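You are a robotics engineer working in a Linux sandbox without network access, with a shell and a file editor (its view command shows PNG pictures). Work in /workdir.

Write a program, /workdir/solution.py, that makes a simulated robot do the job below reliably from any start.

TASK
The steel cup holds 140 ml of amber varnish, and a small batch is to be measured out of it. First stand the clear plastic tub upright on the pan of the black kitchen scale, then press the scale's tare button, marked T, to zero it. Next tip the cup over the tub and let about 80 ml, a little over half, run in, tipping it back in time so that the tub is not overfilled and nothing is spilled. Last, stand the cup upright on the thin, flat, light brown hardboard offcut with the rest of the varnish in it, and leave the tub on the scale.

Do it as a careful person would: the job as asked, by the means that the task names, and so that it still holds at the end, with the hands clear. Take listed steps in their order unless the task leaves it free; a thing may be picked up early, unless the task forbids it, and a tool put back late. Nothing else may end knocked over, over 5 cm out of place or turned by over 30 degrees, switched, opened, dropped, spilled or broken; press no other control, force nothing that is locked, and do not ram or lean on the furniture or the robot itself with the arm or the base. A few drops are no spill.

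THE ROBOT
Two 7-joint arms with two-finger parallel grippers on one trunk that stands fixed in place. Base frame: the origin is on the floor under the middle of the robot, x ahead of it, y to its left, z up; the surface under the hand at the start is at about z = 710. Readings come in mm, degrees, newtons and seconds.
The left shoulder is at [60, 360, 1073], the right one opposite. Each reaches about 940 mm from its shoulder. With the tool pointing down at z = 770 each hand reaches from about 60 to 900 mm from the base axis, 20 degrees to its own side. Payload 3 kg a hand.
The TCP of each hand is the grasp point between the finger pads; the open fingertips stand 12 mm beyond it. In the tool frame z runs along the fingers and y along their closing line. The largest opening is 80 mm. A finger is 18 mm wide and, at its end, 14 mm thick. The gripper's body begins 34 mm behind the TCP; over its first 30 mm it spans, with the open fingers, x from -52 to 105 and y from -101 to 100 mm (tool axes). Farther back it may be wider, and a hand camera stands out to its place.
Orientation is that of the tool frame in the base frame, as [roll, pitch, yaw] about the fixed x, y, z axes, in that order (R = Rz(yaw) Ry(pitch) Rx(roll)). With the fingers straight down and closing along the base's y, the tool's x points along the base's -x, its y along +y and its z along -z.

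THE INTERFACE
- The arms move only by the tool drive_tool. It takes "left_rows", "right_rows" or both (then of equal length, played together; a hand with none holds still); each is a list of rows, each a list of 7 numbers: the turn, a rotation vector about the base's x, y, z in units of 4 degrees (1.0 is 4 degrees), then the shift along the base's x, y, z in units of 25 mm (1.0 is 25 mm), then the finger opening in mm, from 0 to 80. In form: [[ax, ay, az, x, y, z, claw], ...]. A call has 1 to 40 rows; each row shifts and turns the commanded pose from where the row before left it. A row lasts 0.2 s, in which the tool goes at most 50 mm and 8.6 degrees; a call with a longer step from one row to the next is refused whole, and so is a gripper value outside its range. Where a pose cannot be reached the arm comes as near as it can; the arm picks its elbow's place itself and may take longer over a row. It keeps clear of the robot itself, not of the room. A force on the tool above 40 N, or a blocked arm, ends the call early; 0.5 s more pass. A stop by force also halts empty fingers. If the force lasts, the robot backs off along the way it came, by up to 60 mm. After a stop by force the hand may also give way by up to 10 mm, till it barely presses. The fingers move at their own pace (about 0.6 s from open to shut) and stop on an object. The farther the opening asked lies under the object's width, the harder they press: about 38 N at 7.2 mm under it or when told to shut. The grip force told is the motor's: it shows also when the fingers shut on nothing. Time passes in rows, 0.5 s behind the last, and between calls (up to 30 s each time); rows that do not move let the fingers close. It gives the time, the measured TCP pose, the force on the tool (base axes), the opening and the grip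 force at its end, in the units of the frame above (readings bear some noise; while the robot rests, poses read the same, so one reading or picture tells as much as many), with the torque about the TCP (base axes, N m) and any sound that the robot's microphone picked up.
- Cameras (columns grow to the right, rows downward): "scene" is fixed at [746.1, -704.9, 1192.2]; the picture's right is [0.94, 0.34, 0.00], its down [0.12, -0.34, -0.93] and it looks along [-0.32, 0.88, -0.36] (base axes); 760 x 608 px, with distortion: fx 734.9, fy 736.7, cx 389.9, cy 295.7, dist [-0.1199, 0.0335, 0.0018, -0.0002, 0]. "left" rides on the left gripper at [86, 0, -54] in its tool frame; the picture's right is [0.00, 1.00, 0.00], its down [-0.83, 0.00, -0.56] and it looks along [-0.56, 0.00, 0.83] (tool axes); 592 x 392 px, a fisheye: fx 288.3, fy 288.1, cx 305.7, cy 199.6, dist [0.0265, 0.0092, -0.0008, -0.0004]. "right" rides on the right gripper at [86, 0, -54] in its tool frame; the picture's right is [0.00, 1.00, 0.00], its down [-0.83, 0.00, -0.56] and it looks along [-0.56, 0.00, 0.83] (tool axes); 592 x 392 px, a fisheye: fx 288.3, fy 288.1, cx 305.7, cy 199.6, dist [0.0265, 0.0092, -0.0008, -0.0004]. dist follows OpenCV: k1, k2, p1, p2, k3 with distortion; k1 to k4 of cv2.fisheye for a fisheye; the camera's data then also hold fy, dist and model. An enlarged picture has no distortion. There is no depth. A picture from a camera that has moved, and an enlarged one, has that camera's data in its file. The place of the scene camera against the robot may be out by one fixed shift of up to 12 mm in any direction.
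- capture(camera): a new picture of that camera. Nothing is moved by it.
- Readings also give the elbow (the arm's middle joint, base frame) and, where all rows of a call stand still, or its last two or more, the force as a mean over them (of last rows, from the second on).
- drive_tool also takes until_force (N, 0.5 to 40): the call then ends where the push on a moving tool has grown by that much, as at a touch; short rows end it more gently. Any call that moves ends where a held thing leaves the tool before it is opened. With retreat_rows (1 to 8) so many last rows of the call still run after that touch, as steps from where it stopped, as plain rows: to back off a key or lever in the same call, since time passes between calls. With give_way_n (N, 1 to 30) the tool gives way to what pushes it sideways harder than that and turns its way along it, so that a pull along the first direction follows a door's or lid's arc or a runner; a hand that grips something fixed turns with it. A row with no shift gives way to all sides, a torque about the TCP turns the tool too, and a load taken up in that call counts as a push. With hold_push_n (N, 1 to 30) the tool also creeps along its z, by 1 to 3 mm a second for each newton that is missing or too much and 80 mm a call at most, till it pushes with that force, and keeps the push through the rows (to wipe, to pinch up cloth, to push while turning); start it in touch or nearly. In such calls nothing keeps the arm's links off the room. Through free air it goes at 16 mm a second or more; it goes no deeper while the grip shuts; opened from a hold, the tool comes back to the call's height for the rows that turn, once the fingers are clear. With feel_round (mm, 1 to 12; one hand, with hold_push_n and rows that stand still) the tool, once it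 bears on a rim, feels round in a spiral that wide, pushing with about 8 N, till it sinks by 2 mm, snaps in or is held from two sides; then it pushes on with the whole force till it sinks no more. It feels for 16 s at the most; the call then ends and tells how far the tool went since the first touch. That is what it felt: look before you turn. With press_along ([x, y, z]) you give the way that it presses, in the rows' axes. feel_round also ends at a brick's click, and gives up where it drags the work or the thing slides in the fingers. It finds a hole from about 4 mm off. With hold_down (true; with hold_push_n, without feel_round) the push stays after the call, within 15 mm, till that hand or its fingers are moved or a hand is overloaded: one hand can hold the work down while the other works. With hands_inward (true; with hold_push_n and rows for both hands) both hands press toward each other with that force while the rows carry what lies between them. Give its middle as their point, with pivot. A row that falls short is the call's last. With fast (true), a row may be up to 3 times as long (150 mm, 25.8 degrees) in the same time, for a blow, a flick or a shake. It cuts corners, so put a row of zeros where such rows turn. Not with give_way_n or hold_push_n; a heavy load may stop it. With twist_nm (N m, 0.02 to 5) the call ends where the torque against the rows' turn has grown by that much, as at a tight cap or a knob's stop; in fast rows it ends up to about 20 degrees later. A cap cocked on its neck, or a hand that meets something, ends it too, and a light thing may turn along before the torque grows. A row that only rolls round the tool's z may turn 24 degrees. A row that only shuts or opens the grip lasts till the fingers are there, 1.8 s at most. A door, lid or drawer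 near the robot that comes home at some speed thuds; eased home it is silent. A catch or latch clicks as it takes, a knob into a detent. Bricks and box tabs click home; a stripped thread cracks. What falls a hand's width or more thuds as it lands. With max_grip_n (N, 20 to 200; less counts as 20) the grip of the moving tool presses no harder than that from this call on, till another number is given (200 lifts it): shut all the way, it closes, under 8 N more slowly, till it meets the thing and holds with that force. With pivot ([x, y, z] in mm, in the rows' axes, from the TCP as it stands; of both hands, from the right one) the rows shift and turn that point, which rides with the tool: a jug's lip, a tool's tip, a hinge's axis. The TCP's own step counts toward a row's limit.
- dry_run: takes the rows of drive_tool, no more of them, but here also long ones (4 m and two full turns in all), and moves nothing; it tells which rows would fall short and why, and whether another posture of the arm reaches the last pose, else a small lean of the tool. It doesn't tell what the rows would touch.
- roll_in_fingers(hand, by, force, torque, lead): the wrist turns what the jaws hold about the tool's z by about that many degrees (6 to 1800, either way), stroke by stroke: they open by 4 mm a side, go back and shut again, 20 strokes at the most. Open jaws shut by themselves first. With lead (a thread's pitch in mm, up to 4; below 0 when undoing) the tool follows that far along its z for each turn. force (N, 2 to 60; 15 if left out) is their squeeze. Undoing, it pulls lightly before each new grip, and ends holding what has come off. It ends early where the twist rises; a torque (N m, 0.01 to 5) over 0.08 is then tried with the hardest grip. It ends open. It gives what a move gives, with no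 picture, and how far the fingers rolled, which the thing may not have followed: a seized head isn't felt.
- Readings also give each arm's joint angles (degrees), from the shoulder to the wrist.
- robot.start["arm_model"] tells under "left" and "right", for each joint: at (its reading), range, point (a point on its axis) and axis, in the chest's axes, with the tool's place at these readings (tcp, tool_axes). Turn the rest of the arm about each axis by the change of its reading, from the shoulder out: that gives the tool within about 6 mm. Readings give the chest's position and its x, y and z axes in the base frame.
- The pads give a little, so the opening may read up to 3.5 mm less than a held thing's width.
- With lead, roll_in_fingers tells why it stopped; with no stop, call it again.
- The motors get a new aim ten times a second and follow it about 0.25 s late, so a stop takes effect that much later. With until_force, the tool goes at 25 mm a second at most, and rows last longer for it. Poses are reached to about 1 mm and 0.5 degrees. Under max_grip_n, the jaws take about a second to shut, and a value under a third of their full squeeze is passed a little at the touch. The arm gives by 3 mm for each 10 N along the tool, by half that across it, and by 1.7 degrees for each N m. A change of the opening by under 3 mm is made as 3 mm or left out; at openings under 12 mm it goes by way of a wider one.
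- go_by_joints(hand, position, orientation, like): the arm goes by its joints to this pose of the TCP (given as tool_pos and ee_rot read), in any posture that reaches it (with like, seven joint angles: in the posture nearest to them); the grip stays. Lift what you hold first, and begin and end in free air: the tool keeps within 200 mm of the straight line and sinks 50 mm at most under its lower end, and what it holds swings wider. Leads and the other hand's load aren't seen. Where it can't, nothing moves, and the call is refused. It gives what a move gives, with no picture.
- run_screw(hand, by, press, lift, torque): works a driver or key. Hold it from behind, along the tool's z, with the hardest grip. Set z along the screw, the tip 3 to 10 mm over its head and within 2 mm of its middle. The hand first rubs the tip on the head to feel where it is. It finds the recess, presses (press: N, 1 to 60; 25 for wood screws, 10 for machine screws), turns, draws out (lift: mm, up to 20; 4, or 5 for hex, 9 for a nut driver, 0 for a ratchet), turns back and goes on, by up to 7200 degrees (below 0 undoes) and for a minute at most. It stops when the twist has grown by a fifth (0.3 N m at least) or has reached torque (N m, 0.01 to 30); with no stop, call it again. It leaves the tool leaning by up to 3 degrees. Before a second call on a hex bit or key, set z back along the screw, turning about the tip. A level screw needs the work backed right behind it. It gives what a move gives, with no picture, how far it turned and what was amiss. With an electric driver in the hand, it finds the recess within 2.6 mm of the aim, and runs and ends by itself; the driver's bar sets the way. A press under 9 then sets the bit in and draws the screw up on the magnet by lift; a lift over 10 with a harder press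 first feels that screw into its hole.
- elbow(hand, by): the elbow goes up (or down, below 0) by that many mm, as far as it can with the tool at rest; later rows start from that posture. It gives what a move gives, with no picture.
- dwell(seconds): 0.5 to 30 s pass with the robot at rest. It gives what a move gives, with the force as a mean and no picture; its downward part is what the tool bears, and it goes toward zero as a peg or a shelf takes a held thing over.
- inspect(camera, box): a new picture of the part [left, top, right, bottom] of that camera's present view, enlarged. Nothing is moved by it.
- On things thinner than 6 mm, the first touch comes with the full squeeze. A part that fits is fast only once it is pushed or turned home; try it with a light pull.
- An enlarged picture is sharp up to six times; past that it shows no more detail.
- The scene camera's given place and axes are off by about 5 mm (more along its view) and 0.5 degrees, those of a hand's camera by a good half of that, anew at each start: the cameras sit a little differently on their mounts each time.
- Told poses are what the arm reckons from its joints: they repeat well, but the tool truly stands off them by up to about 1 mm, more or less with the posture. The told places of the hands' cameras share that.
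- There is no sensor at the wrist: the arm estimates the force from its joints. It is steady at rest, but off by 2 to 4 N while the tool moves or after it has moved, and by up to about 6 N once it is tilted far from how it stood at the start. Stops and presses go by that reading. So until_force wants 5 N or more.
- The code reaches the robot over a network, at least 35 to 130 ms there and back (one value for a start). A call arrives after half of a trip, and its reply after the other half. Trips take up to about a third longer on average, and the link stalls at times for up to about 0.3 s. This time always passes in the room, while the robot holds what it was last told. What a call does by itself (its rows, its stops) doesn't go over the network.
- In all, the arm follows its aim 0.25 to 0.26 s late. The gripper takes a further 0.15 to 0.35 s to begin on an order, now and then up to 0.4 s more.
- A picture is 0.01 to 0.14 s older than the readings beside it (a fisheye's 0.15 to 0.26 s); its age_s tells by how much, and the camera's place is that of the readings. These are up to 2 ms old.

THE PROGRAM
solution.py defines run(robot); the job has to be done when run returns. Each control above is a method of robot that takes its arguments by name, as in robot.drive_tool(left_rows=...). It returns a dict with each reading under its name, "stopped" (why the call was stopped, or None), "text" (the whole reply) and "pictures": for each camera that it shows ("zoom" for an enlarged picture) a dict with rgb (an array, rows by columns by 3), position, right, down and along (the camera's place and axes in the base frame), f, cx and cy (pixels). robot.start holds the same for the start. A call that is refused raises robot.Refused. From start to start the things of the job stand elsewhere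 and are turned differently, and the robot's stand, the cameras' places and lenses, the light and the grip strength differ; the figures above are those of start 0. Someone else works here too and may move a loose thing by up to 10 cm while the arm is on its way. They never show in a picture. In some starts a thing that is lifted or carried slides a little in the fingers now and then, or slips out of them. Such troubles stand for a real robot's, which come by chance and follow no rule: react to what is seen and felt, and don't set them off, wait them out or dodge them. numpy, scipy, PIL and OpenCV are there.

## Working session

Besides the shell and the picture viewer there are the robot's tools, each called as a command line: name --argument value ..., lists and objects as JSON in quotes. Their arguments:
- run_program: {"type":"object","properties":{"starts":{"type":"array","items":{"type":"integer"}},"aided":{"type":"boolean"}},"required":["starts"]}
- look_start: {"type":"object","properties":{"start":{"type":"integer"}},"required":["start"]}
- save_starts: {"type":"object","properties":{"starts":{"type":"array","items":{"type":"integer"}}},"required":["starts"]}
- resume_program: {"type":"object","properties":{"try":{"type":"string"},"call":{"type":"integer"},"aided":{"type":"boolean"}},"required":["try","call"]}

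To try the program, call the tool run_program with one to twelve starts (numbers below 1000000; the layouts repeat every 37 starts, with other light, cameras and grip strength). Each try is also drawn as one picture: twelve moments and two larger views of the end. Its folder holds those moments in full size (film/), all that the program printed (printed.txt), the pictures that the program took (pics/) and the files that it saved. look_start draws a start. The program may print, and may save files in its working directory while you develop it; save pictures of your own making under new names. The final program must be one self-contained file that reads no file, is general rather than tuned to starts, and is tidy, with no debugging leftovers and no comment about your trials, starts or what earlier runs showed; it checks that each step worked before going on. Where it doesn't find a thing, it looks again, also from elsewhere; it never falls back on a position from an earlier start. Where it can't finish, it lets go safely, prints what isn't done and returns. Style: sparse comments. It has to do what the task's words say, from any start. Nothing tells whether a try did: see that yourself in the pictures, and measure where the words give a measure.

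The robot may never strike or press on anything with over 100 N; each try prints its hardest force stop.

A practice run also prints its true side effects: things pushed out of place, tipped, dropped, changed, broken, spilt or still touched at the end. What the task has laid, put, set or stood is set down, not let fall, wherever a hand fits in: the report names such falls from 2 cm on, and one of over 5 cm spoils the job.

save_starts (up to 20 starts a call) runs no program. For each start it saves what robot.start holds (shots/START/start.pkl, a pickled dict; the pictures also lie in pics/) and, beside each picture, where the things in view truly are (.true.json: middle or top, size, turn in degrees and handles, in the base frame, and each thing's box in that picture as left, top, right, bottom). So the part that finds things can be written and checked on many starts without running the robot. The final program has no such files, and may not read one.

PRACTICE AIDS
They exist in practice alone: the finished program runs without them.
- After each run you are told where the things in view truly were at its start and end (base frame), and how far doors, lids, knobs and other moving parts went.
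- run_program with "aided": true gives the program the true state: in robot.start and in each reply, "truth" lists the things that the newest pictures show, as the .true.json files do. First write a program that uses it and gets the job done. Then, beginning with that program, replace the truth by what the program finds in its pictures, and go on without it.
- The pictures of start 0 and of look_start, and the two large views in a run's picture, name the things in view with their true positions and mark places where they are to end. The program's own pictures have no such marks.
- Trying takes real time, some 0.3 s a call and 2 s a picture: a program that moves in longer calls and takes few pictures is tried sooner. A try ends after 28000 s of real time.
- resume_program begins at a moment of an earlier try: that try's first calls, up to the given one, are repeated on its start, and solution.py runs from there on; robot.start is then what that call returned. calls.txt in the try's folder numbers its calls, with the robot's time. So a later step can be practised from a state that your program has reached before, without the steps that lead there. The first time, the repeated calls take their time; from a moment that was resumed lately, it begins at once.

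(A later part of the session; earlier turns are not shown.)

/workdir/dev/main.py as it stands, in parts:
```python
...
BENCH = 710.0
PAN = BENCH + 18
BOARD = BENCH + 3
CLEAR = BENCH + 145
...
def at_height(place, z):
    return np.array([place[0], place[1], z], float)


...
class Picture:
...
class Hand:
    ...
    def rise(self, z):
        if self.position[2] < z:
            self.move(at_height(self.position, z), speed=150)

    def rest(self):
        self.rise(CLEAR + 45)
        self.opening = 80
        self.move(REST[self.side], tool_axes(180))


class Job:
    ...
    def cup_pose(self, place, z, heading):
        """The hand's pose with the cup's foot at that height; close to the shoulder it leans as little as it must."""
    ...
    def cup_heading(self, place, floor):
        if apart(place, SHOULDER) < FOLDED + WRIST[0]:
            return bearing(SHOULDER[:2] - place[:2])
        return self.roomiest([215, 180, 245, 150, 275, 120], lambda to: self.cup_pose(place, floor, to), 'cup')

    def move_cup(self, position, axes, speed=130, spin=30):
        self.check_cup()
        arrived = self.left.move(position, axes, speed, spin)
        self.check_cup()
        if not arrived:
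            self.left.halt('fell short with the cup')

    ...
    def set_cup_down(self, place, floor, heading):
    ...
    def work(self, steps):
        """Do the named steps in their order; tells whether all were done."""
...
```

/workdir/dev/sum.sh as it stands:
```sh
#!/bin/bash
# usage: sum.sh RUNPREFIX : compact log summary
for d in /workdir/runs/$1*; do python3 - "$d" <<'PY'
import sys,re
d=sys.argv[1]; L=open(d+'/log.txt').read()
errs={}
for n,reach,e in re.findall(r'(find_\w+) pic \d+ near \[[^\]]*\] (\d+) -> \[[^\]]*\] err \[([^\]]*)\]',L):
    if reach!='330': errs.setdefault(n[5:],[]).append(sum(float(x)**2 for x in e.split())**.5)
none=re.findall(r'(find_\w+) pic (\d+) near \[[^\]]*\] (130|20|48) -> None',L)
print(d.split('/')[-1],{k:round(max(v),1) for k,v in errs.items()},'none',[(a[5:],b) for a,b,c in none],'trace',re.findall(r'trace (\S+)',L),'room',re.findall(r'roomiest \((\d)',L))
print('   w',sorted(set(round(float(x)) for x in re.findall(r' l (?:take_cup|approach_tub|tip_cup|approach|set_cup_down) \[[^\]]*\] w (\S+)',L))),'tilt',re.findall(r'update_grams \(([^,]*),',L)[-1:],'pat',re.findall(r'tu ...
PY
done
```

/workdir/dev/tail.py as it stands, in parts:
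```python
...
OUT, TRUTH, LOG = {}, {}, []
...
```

```bash
cd /workdir; bash dev/sum.sh 036; for s in 66 58 84 81 45 62; do echo == $s; grep -A14 " l approach \[" runs/036_start$s/log.txt | grep " l " | cut -c1-130 | head -9; done; for s in 45 62; do grep -B8 -A3 "MISSED" runs/036_start$s/log.txt | cut -c1-150; done
```

```text
036_start45 {'scale': 1.8, 'tub': 1.6, 'tub_on_pan': 1.7, 'cup': 1.4, 'offcut': 1.3} none [] trace ['0.04', '0.65', '0.71', '0.83', '0.96', '0.92', '0.92', '0.8', '0.94', '0.86', '0.52', '0.36'] room ['0', '0', '4', '2', '2', '4', '0', '0']
   w [64, 65, 80] tilt ['64.7'] pat ['0.94'] unread 0 ['MISSED the tub has moved']
036_start58 {'scale': 1.6, 'tub': 0.8, 'tub_on_pan': 1.9, 'cup': 1.1, 'offcut': 4.4} none [] trace ['-0.03', '0.72', '0.78', '0.65', '0.81', '0.42', '0.37'] room ['0', '0', '0', '0', '0']
   w [65, 80] tilt ['64.8'] pat ['0.95'] unread 0 []
036_start60 {'scale': 2.1, 'tub': 1.3, 'tub_on_pan': 2.1, 'cup': 1.7, 'offcut': 0.4} none [] trace ['0.03', '0.78', '0.74', '0.73', '0.74', '0.47', '0.4'] room ['0', '0', '2', '0', '0', '0', '0']
   w [63, 80] tilt ['64.0'] pat ['0.97'] unread 0 []
036_start62 {'scale': 1.4, 'tub': 1.4, 'tub_on_pan': 1.5, 'cup': 1.0, 'offcut': 3.0} none [] trace ['-0.03', '-0.09', '-0.01', '0.75', '0.75', '0.73', '0.9', '0.51', '0.43'] room ['0', '0', '0', '0', '0', '4', '0', '0']
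   w [64, 65, 80] tilt ['64.1'] pat ['0.98'] unread 0 ['MISSED the tub has moved']
036_start66 {'scale': 1.7, 'tub': 0.1, 'tub_on_pan': 2.2, 'cup': 1.9, 'offcut': 3.1} none [] trace ['0.01', '0.78', '0.78', '0.82', '0.76', '0.38', '0.42'] room ['0', '0', '4', '0', '0']
   w [65, 80] tilt ['64.2'] pat ['0.95'] unread 0 []
036_start67 {'scale': 2.6, 'tub': 1.1, 'tub_on_pan': 6.2, 'cup': 2.2, 'offcut': 2.0} none [] trace ['-0.03', '0.7', '0.8', '0.8', '0.74', '0.44', '0.25'] room ['0', '0', '2', '0', '0', '0', '0']
   w [64, 65, 80] tilt ['64.6'] pat ['0.96'] unread 0 []
036_start81 {'scale': 3.2, 'tub': 0.8, 'tub_on_pan': 2.1, 'cup': 1.4, 'offcut': 1.0} none [] trace ['-0.01', '0.44', '0.76', '0.75', '0.87', '0.48', '0.44'] room ['0', '0', '0', '0', '0']
   w [64, 80] tilt ['64.5'] pat ['0.94'] unread 0 []
036_start84 {'scale': 2.1, 'tub': 1.0, 'tub_on_pan': 1.8, 'cup': 1.1, 'offcut': 2.6} none [] trace ['0.05', '0.67', '0.88', '0.89', '0.9', '0.45', '0.39'] room ['0', '0', '0', '0', '0']
   w [64, 80] tilt ['64.1'] pat ['0.96'] unread 0 []
== 66
  78.2 l approach [508.3, -40.0, 869.1] w 80.1 F [0.1, 0.8, 2.2] q [ 25  26  17 116 -12  40  85] 
  80.7 l take_cup [507.9, -39.2, 809.9] w 80.1 F [-0.8, 0.7, 1.5] q [ 27  33  14 116 -14  33  86] 
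  82.9 l take_cup [507.3, -38.9, 792.1] w 80.1 F [-0.5, 0.1, 2.5] q [ 28  35  13 115 -15  32  87] 
  86.4 l feel [507.3, -39.4, 744.6] w 80.1 F [-0.6, -0.1, 2.7] q [ 29  41  12 113 -16  27  88] 
  88.2 l grip [507.2, -39.4, 744.7] w 65.1 F [-0.9, 0.0, 2.6] q [ 29  41  12 113 -17  27  88] 
  90.8 l take_cup [508.3, -38.0, 844.5] w 65.1 F [-1.3, 0.1, -0.1] q [ 27  29  15 116 -12  37  85] 
  94.2 l approach_tub [728.8, 60.1, 848.8] w 65.1 F [-0.9, 0.1, 0.8] q [20 48  6 79 -5 53 99] 
  217.0 l approach [300.4, 180.3, 938.7] w 64.8 F [-0.2, 0.6, -0.2] q [ 19 -24  20 161   9  57  -7] 
  220.2 l set_cup_down [252.1, 218.3, 895.5] w 64.8 F [0.0, -1.5, 0.1] q [  5 -35  41 174  28  53 -20] 
== 58
  78.4 l approach [487.8, -19.6, 868.9] w 80.1 F [-0.9, 0.0, 1.3] q [ 21  23  20 122 -13  37  85] 
  80.9 l take_cup [488.8, -18.4, 809.6] w 80.1 F [0.4, 0.2, 0.6] q [ 24  30  17 122 -16  31  88] 
  83.0 l take_cup [488.5, -18.1, 792.2] w 80.1 F [-0.9, -0.8, 1.2] q [ 25  32  16 121 -17  29  88] 
  86.4 l feel [488.1, -17.9, 744.4] w 80.1 F [-0.4, 0.5, 0.3] q [ 27  39  13 119 -20  24  90] 
  88.0 l grip [488.5, -17.8, 744.7] w 65.1 F [0.5, 0.0, 0.6] q [ 27  39  13 119 -19  24  90] 
  90.4 l take_cup [489.2, -17.8, 844.5] w 65.1 F [-0.2, -0.2, -2.5] q [ 23  25  18 122 -13  34  85] 
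  94.6 l approach_tub [724.5, 161.0, 849.6] w 65.1 F [-0.5, -0.1, -1.5] q [12 41  5 92 -5 47 99] 
  215.5 l approach [354.5, 316.4, 936.7] w 64.8 F [0.5, -0.1, -0.5] q [ -1 -22  10 161   4  58  -4] 
  218.9 l set_cup_down [287.2, 326.5, 896.3] w 64.8 F [1.0, 0.4, 0.4] q [-23 -36  40 174  27  55 -20] 
== 84
  77.7 l approach [530.8, 15.5, 868.9] w 80.0 F [1.1, -0.1, 0.4] q [ 21  24  16 120 -10  38  78] 
  80.1 l take_cup [533.2, 17.5, 809.4] w 80.0 F [0.6, 0.0, 0.2] q [ 22  31  13 119 -13  31  80] 
  82.3 l take_cup [532.6, 17.1, 792.7] w 80.0 F [0.8, 0.0, 0.3] q [ 23  33  12 119 -14  30  80] 
  85.7 l feel [532.3, 17.6, 745.0] w 80.0 F [0.6, 0.7, 0.0] q [ 24  39  10 117 -15  25  81] 
  87.9 l grip [532.3, 17.4, 745.2] w 64.5 F [0.7, 1.1, 0.3] q [ 24  39  10 117 -15  25  81] 
  90.3 l take_cup [532.6, 17.2, 843.9] w 64.5 F [0.3, 0.4, -3.0] q [ 22  27  14 120 -10  35  78] 
  93.8 l approach_tub [722.2, 163.3, 850.1] w 64.5 F [0.1, -1.4, 0.2] q [15 40  2 93 -3 46 98] 
  208.6 l approach [354.7, 284.4, 944.8] w 63.8 F [0.1, -0.1, 0.4] q [  9 -27   6 164   3  51  -2] 
  211.7 l set_cup_down [314.0, 294.8, 893.2] w 63.8 F [-0.2, 1.0, 1.1] q [-17 -33  41 174  31  45 -22] 
== 81
  76.0 l approach [466.3, -40.5, 869.7] w 79.9 F [0.1, 1.8, -1.2] q [ 27  22  17 123 -11  37  87] 
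  78.4 l take_cup [464.7, -37.1, 809.2] w 79.9 F [-0.2, 0.9, 0.7] q [ 29  29  14 123 -14  30  90] 
  80.6 l take_cup [464.9, -36.4, 792.1] w 79.9 F [-0.2, 0.6, -0.8] q [ 30  31  14 122 -14  28  89] 
  84.0 l feel [465.4, -36.5, 744.9] w 79.9 F [-0.4, 0.4, -0.5] q [ 32  38  10 120 -17  23  91] 
  85.8 l grip [465.3, -36.3, 744.9] w 64.4 F [-0.7, 0.4, -0.4] q [ 32  38  10 120 -17  23  91] 
  88.2 l take_cup [465.6, -36.5, 844.8] w 64.4 F [-0.1, 1.4, -2.1] q [ 29  24  15 123 -11  34  87] 
  92.4 l approach_tub [724.4, 111.7, 848.6] w 64.4 F [-0.2, 1.3, -1.4] q [18 44  3 88 -4 49 99] 
  213.3 l approach [349.8, 261.0, 949.5] w 63.7 F [-0.2, -0.6, -1.6] q [ 15 -32   5 169   4  45  -2] 
  219.6 l set_cup_down [332.2, 267.3, 773.0] w 63.7 F [0.8, 1.1, -0.9] q [-69 -40 114 163  93  36 -61] 
== 45
  120.1 l approach [520.8, -47.9, 869.5] w 80.0 F [-0.1, 1.3, 0.1] q [ 26  28  16 112 -11  41  83] 
  122.2 l take_cup [520.0, -48.5, 810.4] w 80.0 F [0.0, 0.9, 0.7] q [ 28  35  13 112 -14  35  86] 
  124.1 l take_cup [519.8, -48.5, 792.8] w 80.0 F [0.7, 0.7, 0.2] q [ 29  37  13 112 -14  33  86] 
  127.4 l feel [519.9, -48.2, 744.8] w 80.0 F [-0.2, 0.9, 0.7] q [ 30  43  11 110 -15  29  87] 
  129.5 l grip [519.9, -48.4, 744.7] w 64.6 F [-0.6, 0.3, 0.0] q [ 30  43  11 109 -15  30  87] 
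  131.8 l take_cup [519.5, -48.8, 845.0] w 64.6 F [-0.5, 0.3, -1.7] q [ 28  30  14 113 -11  38  84] 
  135.2 l approach_tub [730.6, 63.8, 849.5] w 64.6 F [-0.6, 0.1, -2.2] q [20 48  4 80 -4 52 98] 
  240.0 l approach [311.1, 185.9, 949.5] w 64.3 F [0.3, 1.1, -1.4] q [ 23 -31  13 168  10  47  -7] 
  245.2 l set_cup_down [289.5, 202.2, 772.6] w 64.3 F [-0.6, 0.9, -1.3] q [-106  -14  159  166   76    5  -56] 
== 62
  92.9 l approach [497.2, 56.3, 868.8] w 80.0 F [-0.4, -1.2, 1.2] q [ 16  17  18 131 -10  34  77] 
  95.3 l take_cup [496.5, 56.4, 809.7] w 80.0 F [0.1, -2.8, 2.3] q [ 18  25  15 130 -14  27  80] 
  97.5 l take_cup [496.6, 56.2, 793.0] w 80.0 F [0.8, -2.5, 1.5] q [ 19  27  14 130 -16  24  81] 
  100.9 l feel [496.2, 56.1, 743.8] w 80.0 F [1.4, -3.2, 1.5] q [ 22  35  10 127 -18  19  82] 
  102.6 l grip [495.9, 56.2, 743.5] w 64.7 F [1.6, -1.1, 1.8] q [ 22  35  10 127 -18  20  82] 
  105.0 l take_cup [496.6, 56.7, 844.6] w 64.7 F [1.4, -2.7, -2.2] q [ 18  20  16 131 -10  30  77] 
  108.7 l approach_tub [723.0, 162.7, 850.3] w 64.7 F [1.5, -1.4, -0.5] q [13 40  4 93 -4 47 99] 
  220.1 l approach [281.5, 149.7, 949.0] w 64.7 F [1.8, -2.0, -0.4] q [ 30 -33  16 169  12  46  -9] 
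  226.1 l set_cup_down [268.1, 162.4, 772.5] w 64.4 F [0.9, -2.5, 2.6] q [-45 -39 115 163  92  34 -61] 
  51.9 r tare [615.5, -34.1, 756.6] w 0.0 F [2.6, 1.1, 0.3] q [ 23  45   7 103 -10  33  -3] 
  53.8 r feel [614.0, -33.1, 741.4] w 0.0 F [0.7, 1.1, 2.5] q [ 24  46   7 102 -10  32  -3] stopped in row 7 (right hand): the force on the tool chang
  55.0 r tare [614.4, -33.5, 822.6] w 0.0 F [0.5, 0.2, -0.9] q [ 22  36   9 106  -8  38  -4] 
  58.4 r rise [614.8, -34.0, 854.8] w 79.8 F [0.4, 0.2, -0.9] q [ 21  33  10 106  -8  41  -4] 
  60.6 r approach [649.9, -3.6, 896.7] w 79.8 F [-0.4, 1.8, -0.7] q [27 38  4 89  0 58 31] 
find_scale pic 8 near [614.7  21.4] 130 -> [614.7  21.5  -0.3] err [0.7 1.5]
trace 0.96 0.2
find_tub_on_pan pic 8 near [718.7  21.1] 80 -> [668.5  34.6] err [0.5 1.6]
MISSED the tub has moved
  63.3 r approach [650.8, -3.4, 896.4] w 79.8 F [-0.3, 0.7, -0.7] q [27 38  4 88  0 58 31] 
find_scale pic 9 near [614.7  21.5] 130 -> [614.5  21.4  -0.4] err [0.5 1.4]
trace 0.92 0.2
trace -0.03 0.2
find_tub_on_pan pic 2 near [718.2 119.6] 80 -> None err None
roomiest (0, 230)
  17.6 r <lambda> [476.9, -149.2, 856.8] w 38.3 F [0.1, 1.0, -0.2] q [ 24   9   3 148   8  17  59] 
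find_tub pic 3 near [ 513.3 -104.5] 130 -> [ 513.7 -103.5] err [-0.3  0.5]
roomiest (0, 230)
  20.1 r take_tub [480.9, -141.8, 796.1] w 38.3 F [-1.1, 1.1, 0.0] q [ 24  20   4 145  10   8  58] 
trace -0.09 0.3
MISSED the tub has moved
  22.6 r rise [480.2, -142.3, 855.8] w 38.3 F [0.7, 1.5, -0.6] q [ 25  10   2 147   8  17  60] 
  25.2 r approach [650.2, 94.6, 895.9] w 38.3 F [1.3, 0.5, -0.2] q [32 50  8 68 -4 66 38] 
find_scale pic 5 near [614.2 119.9] 130 -> [614.1 120.   -0.2] err [0.1 0. ]
```

```bash
cd /workdir; for s in 66 58 84 81 45; do echo == $s; tail -16 runs/036_start$s/log.txt | grep -v " r " | cut -c1-125; done
```

```text
== 66
  210.7 l rise [707.9, -10.1, 905.1] w 64.8 F [0.8, 0.7, 0.7] q [ 25  46   7  74  -6  60 105] 
  217.0 l approach [300.4, 180.3, 938.7] w 64.8 F [-0.2, 0.6, -0.2] q [ 19 -24  20 161   9  57  -7] 
find_offcut pic 13 near [243.7 223.1] 130 -> [244.5 223.3 177.8] err [1.8 2.5]
  220.2 l set_cup_down [252.1, 218.3, 895.5] w 64.8 F [0.0, -1.5, 0.1] q [  5 -35  41 174  28  53 -20] 
  222.7 l set_cup_down [250.9, 218.4, 778.1] w 64.8 F [-0.8, 0.0, 1.6] q [-73 -12 125 172  45  18 -30] 
  225.8 l feel [248.6, 221.6, 750.5] w 64.8 F [-1.5, 0.1, 0.8] q [-79 -23 139 167  80  19 -56] stopped in row 12 (left hand):
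  227.4 l grip [248.2, 220.5, 750.6] w 79.7 F [-1.3, 0.3, 0.9] q [-78 -23 139 167  81  19 -57] 
  229.5 l set_cup_down [252.8, 217.8, 863.9] w 79.7 F [-1.1, -1.1, 1.0] q [-15 -36  66 172  45  53 -32] 
  230.7 l rise [253.0, 217.8, 884.7] w 79.7 F [-0.7, -1.0, 0.4] q [-12 -42  62 171  43  58 -31] 
  232.0 l cup_is_placed [306.6, 177.3, 913.8] w 79.7 F [-1.8, 0.5, 1.8] q [-37 -27  76 150  24  72 -21] 
find_cup pic 14 near [244.5 223.3] 130 -> [245.9 223.5] err [0.9 0.5]
trace 0.42 0.08
cup_is_placed True
  237.0 l rest [419.9, 430.4, 1000.2] w 79.7 F [-1.3, 0.0, 1.2] q [-53 -35  42 156  28  55 -33] 
== 58
  209.9 l rise [711.6, 87.8, 904.7] w 64.8 F [-0.4, -0.3, -0.8] q [ 17  38   7  88  -6  55 106] 
  215.5 l approach [354.5, 316.4, 936.7] w 64.8 F [0.5, -0.1, -0.5] q [ -1 -22  10 161   4  58  -4] 
find_offcut pic 13 near [275.6 327.8] 130 -> [276.8 327.7 317.7] err [-4.4 -0.6]
  218.9 l set_cup_down [287.2, 326.5, 896.3] w 64.8 F [1.0, 0.4, 0.4] q [-23 -36  40 174  27  55 -20] 
  221.3 l set_cup_down [286.2, 326.5, 778.2] w 64.8 F [0.2, -0.5, 0.2] q [-96 -12 120 172  43  21 -29] 
  224.2 l feel [283.9, 325.9, 751.6] w 64.8 F [0.2, 0.0, 0.2] q [-109  -21  140  168   72   19  -50] stopped in row 12 (left 
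  225.7 l grip [283.9, 326.1, 751.6] w 79.8 F [-0.3, -0.5, -0.3] q [-110  -21  141  168   74   18  -51] 
  227.8 l set_cup_down [288.2, 326.7, 864.5] w 79.8 F [0.8, 0.5, -0.8] q [-43 -38  67 172  45  56 -32] 
  229.0 l rise [288.2, 326.5, 884.3] w 79.8 F [-0.4, -0.3, -0.6] q [-40 -43  62 172  43  61 -32] 
  230.2 l cup_is_placed [353.4, 316.5, 913.6] w 79.8 F [0.4, 0.9, 0.0] q [-63 -30  74 152  26  72 -23] 
find_cup pic 14 near [276.8 327.7] 130 -> [282.1 325.4] err [-0.9 -0.6]
trace 0.37 0.08
cup_is_placed True
  234.2 l rest [420.1, 429.7, 1000.6] w 79.8 F [-0.1, -1.1, -0.3] q [-60 -39  50 155  35  59 -38] 
== 84
  203.1 l rise [708.2, 88.8, 905.3] w 63.8 F [-0.4, -0.6, -0.9] q [ 20  37   4  89  -2  54 104] 
  208.6 l approach [354.7, 284.4, 944.8] w 63.8 F [0.1, -0.1, 0.4] q [  9 -27   6 164   3  51  -2] 
find_offcut pic 13 near [309.6 296.2] 130 -> [309.1 295.8  57.6] err [-0.1 -2.6]
  211.7 l set_cup_down [314.0, 294.8, 893.2] w 63.8 F [-0.2, 1.0, 1.1] q [-17 -33  41 174  31  45 -22] 
  214.4 l set_cup_down [311.6, 295.4, 775.0] w 63.8 F [0.5, 0.3, 0.1] q [-108  -13  142  169   67   10  -47] 
  217.3 l feel [309.8, 295.3, 747.8] w 63.8 F [0.2, 1.2, -0.4] q [-102  -26  141  163   99   17  -72] stopped in row 11 (left
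  218.9 l grip [309.9, 295.1, 747.8] w 79.8 F [0.4, 1.3, 0.0] q [-102  -26  141  163   99   17  -72] 
  221.3 l set_cup_down [314.5, 293.9, 861.7] w 79.8 F [0.5, 0.5, 0.0] q [-36 -33  66 172  48  44 -32] 
  222.3 l rise [315.0, 293.8, 885.1] w 79.8 F [1.6, 1.2, 0.2] q [-32 -39  60 171  46  51 -32] 
  223.8 l cup_is_placed [383.6, 277.1, 913.1] w 79.8 F [1.1, 0.8, 0.6] q [-67 -21  82 145  19  70 -17] 
find_cup pic 14 near [309.1 295.8] 130 -> [308.5 296. ] err [-0.5  1. ]
trace 0.39 0.08
cup_is_placed True
  228.2 l rest [420.1, 429.9, 999.8] w 79.8 F [0.2, -0.3, 0.4] q [-57 -37  47 155  32  57 -36] 
== 81
weigh (92, 202.7)
  207.7 l rise [709.0, 39.3, 904.5] w 63.7 F [0.2, 0.5, -1.2] q [ 24  41   3  82  -2  56 103] 
  213.3 l approach [349.8, 261.0, 949.5] w 63.7 F [-0.2, -0.6, -1.6] q [ 15 -32   5 169   4  45  -2] 
find_offcut pic 13 near [332.2 267.1] 130 -> [332.2 267.2 203.2] err [ 1.  -0.1]
  219.6 l set_cup_down [332.2, 267.3, 773.0] w 63.7 F [0.8, 1.1, -0.9] q [-69 -40 114 163  93  36 -61] 
  222.1 l feel [332.6, 267.3, 747.8] w 63.7 F [1.0, 0.6, -0.9] q [-74 -44 121 160 100  38 -65] stopped in row 9 (left hand): 
  223.7 l grip [332.6, 267.3, 747.8] w 79.9 F [1.1, 0.0, -1.0] q [-74 -44 121 160 100  38 -65] 
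  225.5 l set_cup_down [332.0, 267.2, 858.4] w 79.9 F [0.7, 0.5, -1.2] q [-41 -41  79 170  67  46 -44] 
  226.5 l rise [332.5, 267.4, 885.2] w 79.9 F [-0.1, 1.0, -0.9] q [-36 -46  71 170  62  52 -41] 
  228.3 l cup_is_placed [405.7, 242.5, 913.2] w 79.9 F [-0.2, -0.7, -0.2] q [-74 -38  92 138  32  78 -29] 
find_cup pic 14 near [332.2 267.2] 130 -> [331.9 266.9] err [ 0.9 -1.1]
trace 0.44 0.08
cup_is_placed True
  232.7 l rest [419.4, 430.3, 999.6] w 79.9 F [-1.3, 0.8, 0.6] q [-67 -45  56 154  41  63 -43] 
== 45
weigh (92, 229.4)
  234.0 l rise [708.6, -9.8, 904.2] w 64.3 F [0.4, 0.5, -2.3] q [ 27  46   4  74  -3  60 104] 
  240.0 l approach [311.1, 185.9, 949.5] w 64.3 F [0.3, 1.1, -1.4] q [ 23 -31  13 168  10  47  -7] 
find_offcut pic 19 near [289.2 201.3] 130 -> [289.8 202.2  52.5] err [-0.6 -1.2]
  245.2 l set_cup_down [289.5, 202.2, 772.6] w 64.3 F [-0.6, 0.9, -1.3] q [-106  -14  159  166   76    5  -56] 
  247.5 l feel [289.7, 202.1, 747.5] w 64.3 F [-0.3, 1.9, -1.3] q [-94 -24 150 160  97  12 -74] stopped in row 9 (left hand):
  248.9 l grip [289.7, 202.1, 747.5] w 80.0 F [-0.1, 1.6, -1.5] q [-94 -24 150 160  97  12 -74] 
  251.5 l set_cup_down [291.7, 201.0, 859.3] w 80.0 F [0.3, 0.8, -1.9] q [-17 -30  67 171  51  37 -34] 
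  252.5 l rise [291.6, 200.9, 885.7] w 80.0 F [0.6, 0.1, -0.5] q [-12 -37  61 171  49  45 -33] 
  254.1 l cup_is_placed [353.8, 158.8, 913.1] w 80.0 F [-1.5, 1.7, -1.9] q [-56 -18  91 142  16  70 -14] 
find_cup pic 20 near [289.8 202.2] 130 -> [287.8 203.7] err [-1.2  0.7]
trace 0.36 0.08
cup_is_placed True
  258.6 l rest [420.2, 429.6, 999.8] w 80.0 F [0.0, 1.0, 0.9] q [-52 -34  42 156  27  55 -32] 
```

```bash
cd /workdir; cat > /tmp/probe.py <<'E'
def dev_run(robot):
    job = Job(robot)
    job.left.opening = 0; job.cup_width = job.left.width
    job.scale = np.array([614., 120., 0.]); job.tub = np.array([726., 126.]); job.tub_floor = PAN
    job.overviews = [Picture(robot.capture(camera='left')['pictures']['left'])]
    job.cup = np.array([488., -18.]); job.heading = 215
    job.offcut = np.array([281., 328., -43.])
    def edge():
        job.right.rest(); job.left.rise(CLEAR + 50)
        place = np.array([240., 300.]); heading = job.cup_heading(place, BOARD)
        axes = job.cup_pose(place, BOARD + 110, heading)[1]
        job.move_cup(at_height(place, BOARD) - axes @ [10, 0, 237], axes)
        job.set_cup_down(place, BENCH, heading)
    job.work({'edge': edge, 'cup': job.stand_cup}); job.work({'clear': job.clear_hands})
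    print('\n'.join(l[:130] for l in LOG))
E
cat dev/main.py dev/tail.py /tmp/probe.py > solution.py
```

```text
(no output)
```

resume_program --try "033_start132" --call 167 --aided true

```text
start 132: the program ran to its end; ended at 249 s after 35 calls; force stops 0; side effects: none; picture: runs/037_start132/film.png
truly, at the start (base frame, mm): clear plastic tub middle [444.0, -199.0, 732.0], turned 85.0 degrees; kitchen scale pan top [718.0, 120.0, 728.0], turned -90.0 degrees; kitchen scale tare button middle [614.0, 65.0, 729.0], slid to -0.0 (shut 0.0, open 2.0); steel varnish cup middle [488.0, -18.0, 742.0], turned -158.0 degrees; hardboard offcut middle [278.0, 319.0, 712.0], turned -43.0 degrees; vice jaw middle [532.0, 400.0, 780.0], slid to 0.0 (shut 0.0, open 80.0); soldering station switch middle [743.0, -262.0, 744.0], turned to -22.0 degrees (shut -22.0, open 22.0); soldering iron middle [727.0, -105.0, 752.0], turned 180.0 degrees; vice screw bar middle [532.0, 475.0, 756.0], turned to 0.0 degrees (shut 0.0, open 200.0); kitchen scale middle [700.0, 120.0, 719.0], turned -90.0 degrees; soldering iron rest middle [740.0, -105.0, 737.0], turned 180.0 degrees; soldering station middle [820.0, -230.0, 752.0], turned 180.0 degrees; cotton rag middle [573.0, -383.0, 715.0], its own corners [[658.0, -283.0, 711.0], [481.0, -289.0, 714.0], [482.0, -481.0, 713.0], [664.0, -479.0, 712.0]], 87% lying open; reel of solder middle [685.0, -15.0, 725.0], turned 180.0 degrees; paint brush middle [780.0, 360.0, 718.0], turned -177.0 degrees; lid middle [900.0, 110.0, 829.0], turned -90.0 degrees
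truly, at the end (base frame, mm): clear plastic tub middle [726.0, 126.0, 750.0], turned 73.0 degrees; kitchen scale pan top [718.0, 120.0, 728.0], turned -90.0 degrees; kitchen scale tare button middle [614.0, 65.0, 729.0], slid to -0.0 (shut 0.0, open 2.0); steel varnish cup middle [275.0, 329.0, 745.0], turned 159.0 degrees; hardboard offcut middle [278.0, 319.0, 712.0], turned -43.0 degrees; vice jaw middle [532.0, 400.0, 780.0], slid to 0.0 (shut 0.0, open 80.0); vice screw bar middle [532.0, 475.0, 756.0], turned to 0.0 degrees (shut 0.0, open 200.0); cotton rag middle [573.0, -383.0, 715.0], its own corners [[658.0, -283.0, 711.0], [481.0, -289.0, 714.0], [482.0, -481.0, 713.0], [664.0, -479.0, 712.0]], 87% lying open; red test prod middle [655.0, -460.0, 718.0], turned 180.0 degrees; wire brush middle [548.0, -689.0, 724.0], turned -94.0 degrees; growler switch middle [668.0, -696.0, 744.0], turned to -22.0 degrees (shut -22.0, open 22.0)
truly, parts that move: kitchen scale tare button slides from 0 (shut) to 2 (open) mm: -0 at the start, -0 to -0 on the way, -0 at the end; vice jaw slides from 0 (shut) to 80 (open) mm: 0 at the start, 0 to 0 on the way, 0 at the end; soldering station switch turns from -22 (shut) to 22 (open) degrees: -22 at the start, -22 to -22 on the way, -22 at the end; vice screw bar turns from 0 (shut) to 200 (open) degrees: 0 at the start, 0 to 0 on the way, 0 at the end; growler switch turns from -22 (shut) to 22 (open) degrees: -22 at the start, -22 to -22 on the way, -22 at the end
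 112 172  45  31 -30] 
  210.3 l feel [251.8, 296.0, 753.3] w 64.6 F [1.1, -0.5, 1.7] q [-92 -22 132 170  62  26 -42] stopped in row 11 (left hand): the 
  211.9 l grip [251.8, 296.0, 753.3] w 79.6 F [1.2, -0.1, 1.5] q [-92 -22 132 170  62  26 -42] 
  213.9 l set_cup_down [254.6, 295.4, 863.0] w 79.6 F [1.1, 0.5, 0.1] q [-33 -39  67 173  42  61 -31] 
  214.7 r rest [399.9, -470.2, 1000.2] w 80.0 F [2.0, -1.0, -1.8] q [  5 -31 -24 158 -15  51  -6] 
  215.4 l approach [254.8, 294.5, 877.4] w 79.6 F [1.4, 0.5, 0.8] q [-31 -42  63 172  41  65 -31] 
find_cup pic 1 near [240. 300.] 130 -> [243.4 298.1] err [-4.6  1.1]
  217.7 l take_cup [257.2, 293.3, 817.3] w 79.6 F [-0.5, -0.3, 0.4] q [-47 -26  82 172  43  45 -29] 
find_cup pic 2 near [243.4 298.1] 20 -> [244.1 297.8] err [-3.9  0.8]
  219.8 l take_cup [258.2, 292.6, 800.0] w 79.6 F [0.7, 0.5, 1.9] q [-57 -20  92 172  43  38 -28] 
  223.6 l feel [254.7, 294.6, 750.0] w 79.6 F [1.2, 1.5, -0.5] q [-92 -24 134 169  66  26 -45] 
  225.7 l grip [254.5, 294.4, 749.9] w 65.0 F [1.0, 1.4, -0.6] q [-92 -24 134 169  66  26 -45] 
  228.1 l take_cup [258.6, 293.9, 853.0] w 65.0 F [0.0, 0.4, 0.0] q [-34 -35  68 173  42  56 -30] 
  229.2 l rise [258.6, 293.6, 905.1] w 65.0 F [0.7, 0.0, -0.2] q [-28 -48  58 172  38  71 -30] 
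  231.2 l approach [354.7, 317.5, 937.4] w 65.0 F [1.3, 1.2, 0.1] q [-46 -38  58 159  33  66 -27] 
find_offcut pic 3 near [281. 328.] 130 -> [274.2 329.  317.6] err [-7.   0.7]
  234.2 l set_cup_down [286.0, 326.7, 896.4] w 65.0 F [0.8, 0.4, -0.6] q [-37 -44  57 172  40  63 -30] 
  236.6 l set_cup_down [283.7, 327.9, 778.9] w 65.0 F [1.0, 0.5, 0.9] q [-95 -12 118 172  41  22 -28] 
  239.6 l feel [282.2, 326.9, 751.6] w 64.8 F [0.7, 1.4, 0.8] q [-108  -22  139  168   70   20  -48] stopped in row 12 (left hand)
  241.2 l grip [282.1, 328.0, 751.7] w 79.6 F [0.7, 1.0, 2.1] q [-108  -21  139  168   72   19  -50] 
  243.3 l set_cup_down [285.0, 326.3, 865.1] w 79.6 F [0.9, 0.3, -0.4] q [-43 -38  66 172  44  56 -31] 
  244.1 l rise [285.8, 326.8, 884.8] w 79.6 F [0.1, 0.8, -0.2] q [-40 -43  62 171  43  62 -31] 
  245.4 l cup_is_placed [350.8, 318.4, 913.2] w 79.6 F [1.6, 0.4, 1.4] q [-62 -30  74 152  26  72 -23] 
find_cup pic 4 near [274.2 329. ] 130 -> [269.9 330. ] err [-5.1  1. ]
trace 0.43 0.08
cup_is_placed True
  247.5 r rest [400.0, -470.2, 1000.2] w 80.0 F [1.2, -1.4, -0.3] q [  5 -31 -24 158 -15  51  -6] 
  249.3 l rest [419.1, 429.9, 1000.0] w 79.6 F [0.2, -0.7, 0.2] q [-60 -39  49 155  35  58 -38]
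```

```bash
cd /workdir; cp dev/main.py solution.py; python -c "import ast;ast.parse(open('solution.py').read())"; diff dev/main_v5.py solution.py
```

```text
45c45,46
< SHOULDER = np.array([60.0, 360.0])
---
> # The left shoulder, the wrist in tool axes, and how near to each other the elbow brings them.
> SHOULDER, WRIST, FOLDED = np.array([60.0, 360.0, 1073.0]), [88, 0, -207], 205
407c408
<     def feel(self, position, force, slack):
---
>     def feel(self, position, axes, force, slack):
409c410
<         way = self.way_to(position, self.axes)
---
>         way = self.way_to(position, axes)
419,422d419
<     def let_go(self, opening):
<         self.grip(opening)
<         self.rise(CLEAR)
< 
581c578
<         hand.feel(position, 8, 6)
---
>         hand.feel(position, axes, 8, 6)
592,593c589,591
<         self.right.feel(position - 3 * UP, 6, 25)
<         self.right.let_go(34)
---
>         self.right.feel(position - 3 * UP, axes, 6, 25)
>         self.right.grip(34)
>         self.right.rise(CLEAR)
631c629
<         hand.feel(button - 8 * UP, 8, 14)
---
>         hand.feel(button - 8 * UP, axes, 8, 14)
654,655c652,659
<         """The hand's pose with the cup's foot at that height."""
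<         return at_height(place, z + CUP_HEIGHT - CUP_GRIP + max(self.slide(), 0)), tool_axes(heading)
---
>         """The hand's pose with the cup's foot at that height; close to the shoulder it leans as little as it must."""
>         edge = at_height(place, z) - CUP_FOOT * toward(heading)
>         for lean in range(30):
>             axes = tool_axes(heading, lean)
>             position = edge + axes @ [CUP_FOOT, 0, CUP_GRIP - CUP_HEIGHT - max(self.slide(), 0)]
>             if np.linalg.norm(position + axes @ WRIST - SHOULDER) > FOLDED:
>                 break
>         return position, axes
657a662,663
>         if apart(place, SHOULDER) < FOLDED + WRIST[0]:
>             return bearing(SHOULDER[:2] - place[:2])
692c698
<         hand.feel(self.cup_pose(cup, floor, self.heading)[0], 8, 6)
---
>         hand.feel(*self.cup_pose(cup, floor, self.heading), 8, 6)
709c715
<         self.left.feel(self.cup_pose(place, floor - 9, heading)[0], 6, 18)
---
>         self.left.feel(*self.cup_pose(place, floor - 9, heading), 6, 18)
711c717,718
<         self.left.let_go(80)
---
>         self.left.grip(80)
>         self.left.move(*self.cup_pose(place, floor + 110, heading), 150)
791c798
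<         heading = bearing(self.tub - SHOULDER) - 80
---
>         heading = bearing(self.tub - SHOULDER[:2]) - 80
815,816c822,823
<             heading = self.cup_heading(offcut, BOARD)
<             self.move_cup(*self.cup_pose(at_height(offcut, 0) - 10 * toward(heading), CLEAR + 60, heading))
---
>             axes = self.cup_pose(offcut, BOARD + 110, self.cup_heading(offcut, BOARD))[1]
>             self.move_cup(at_height(offcut, BOARD) - axes @ [10, 0, 237], axes)
```

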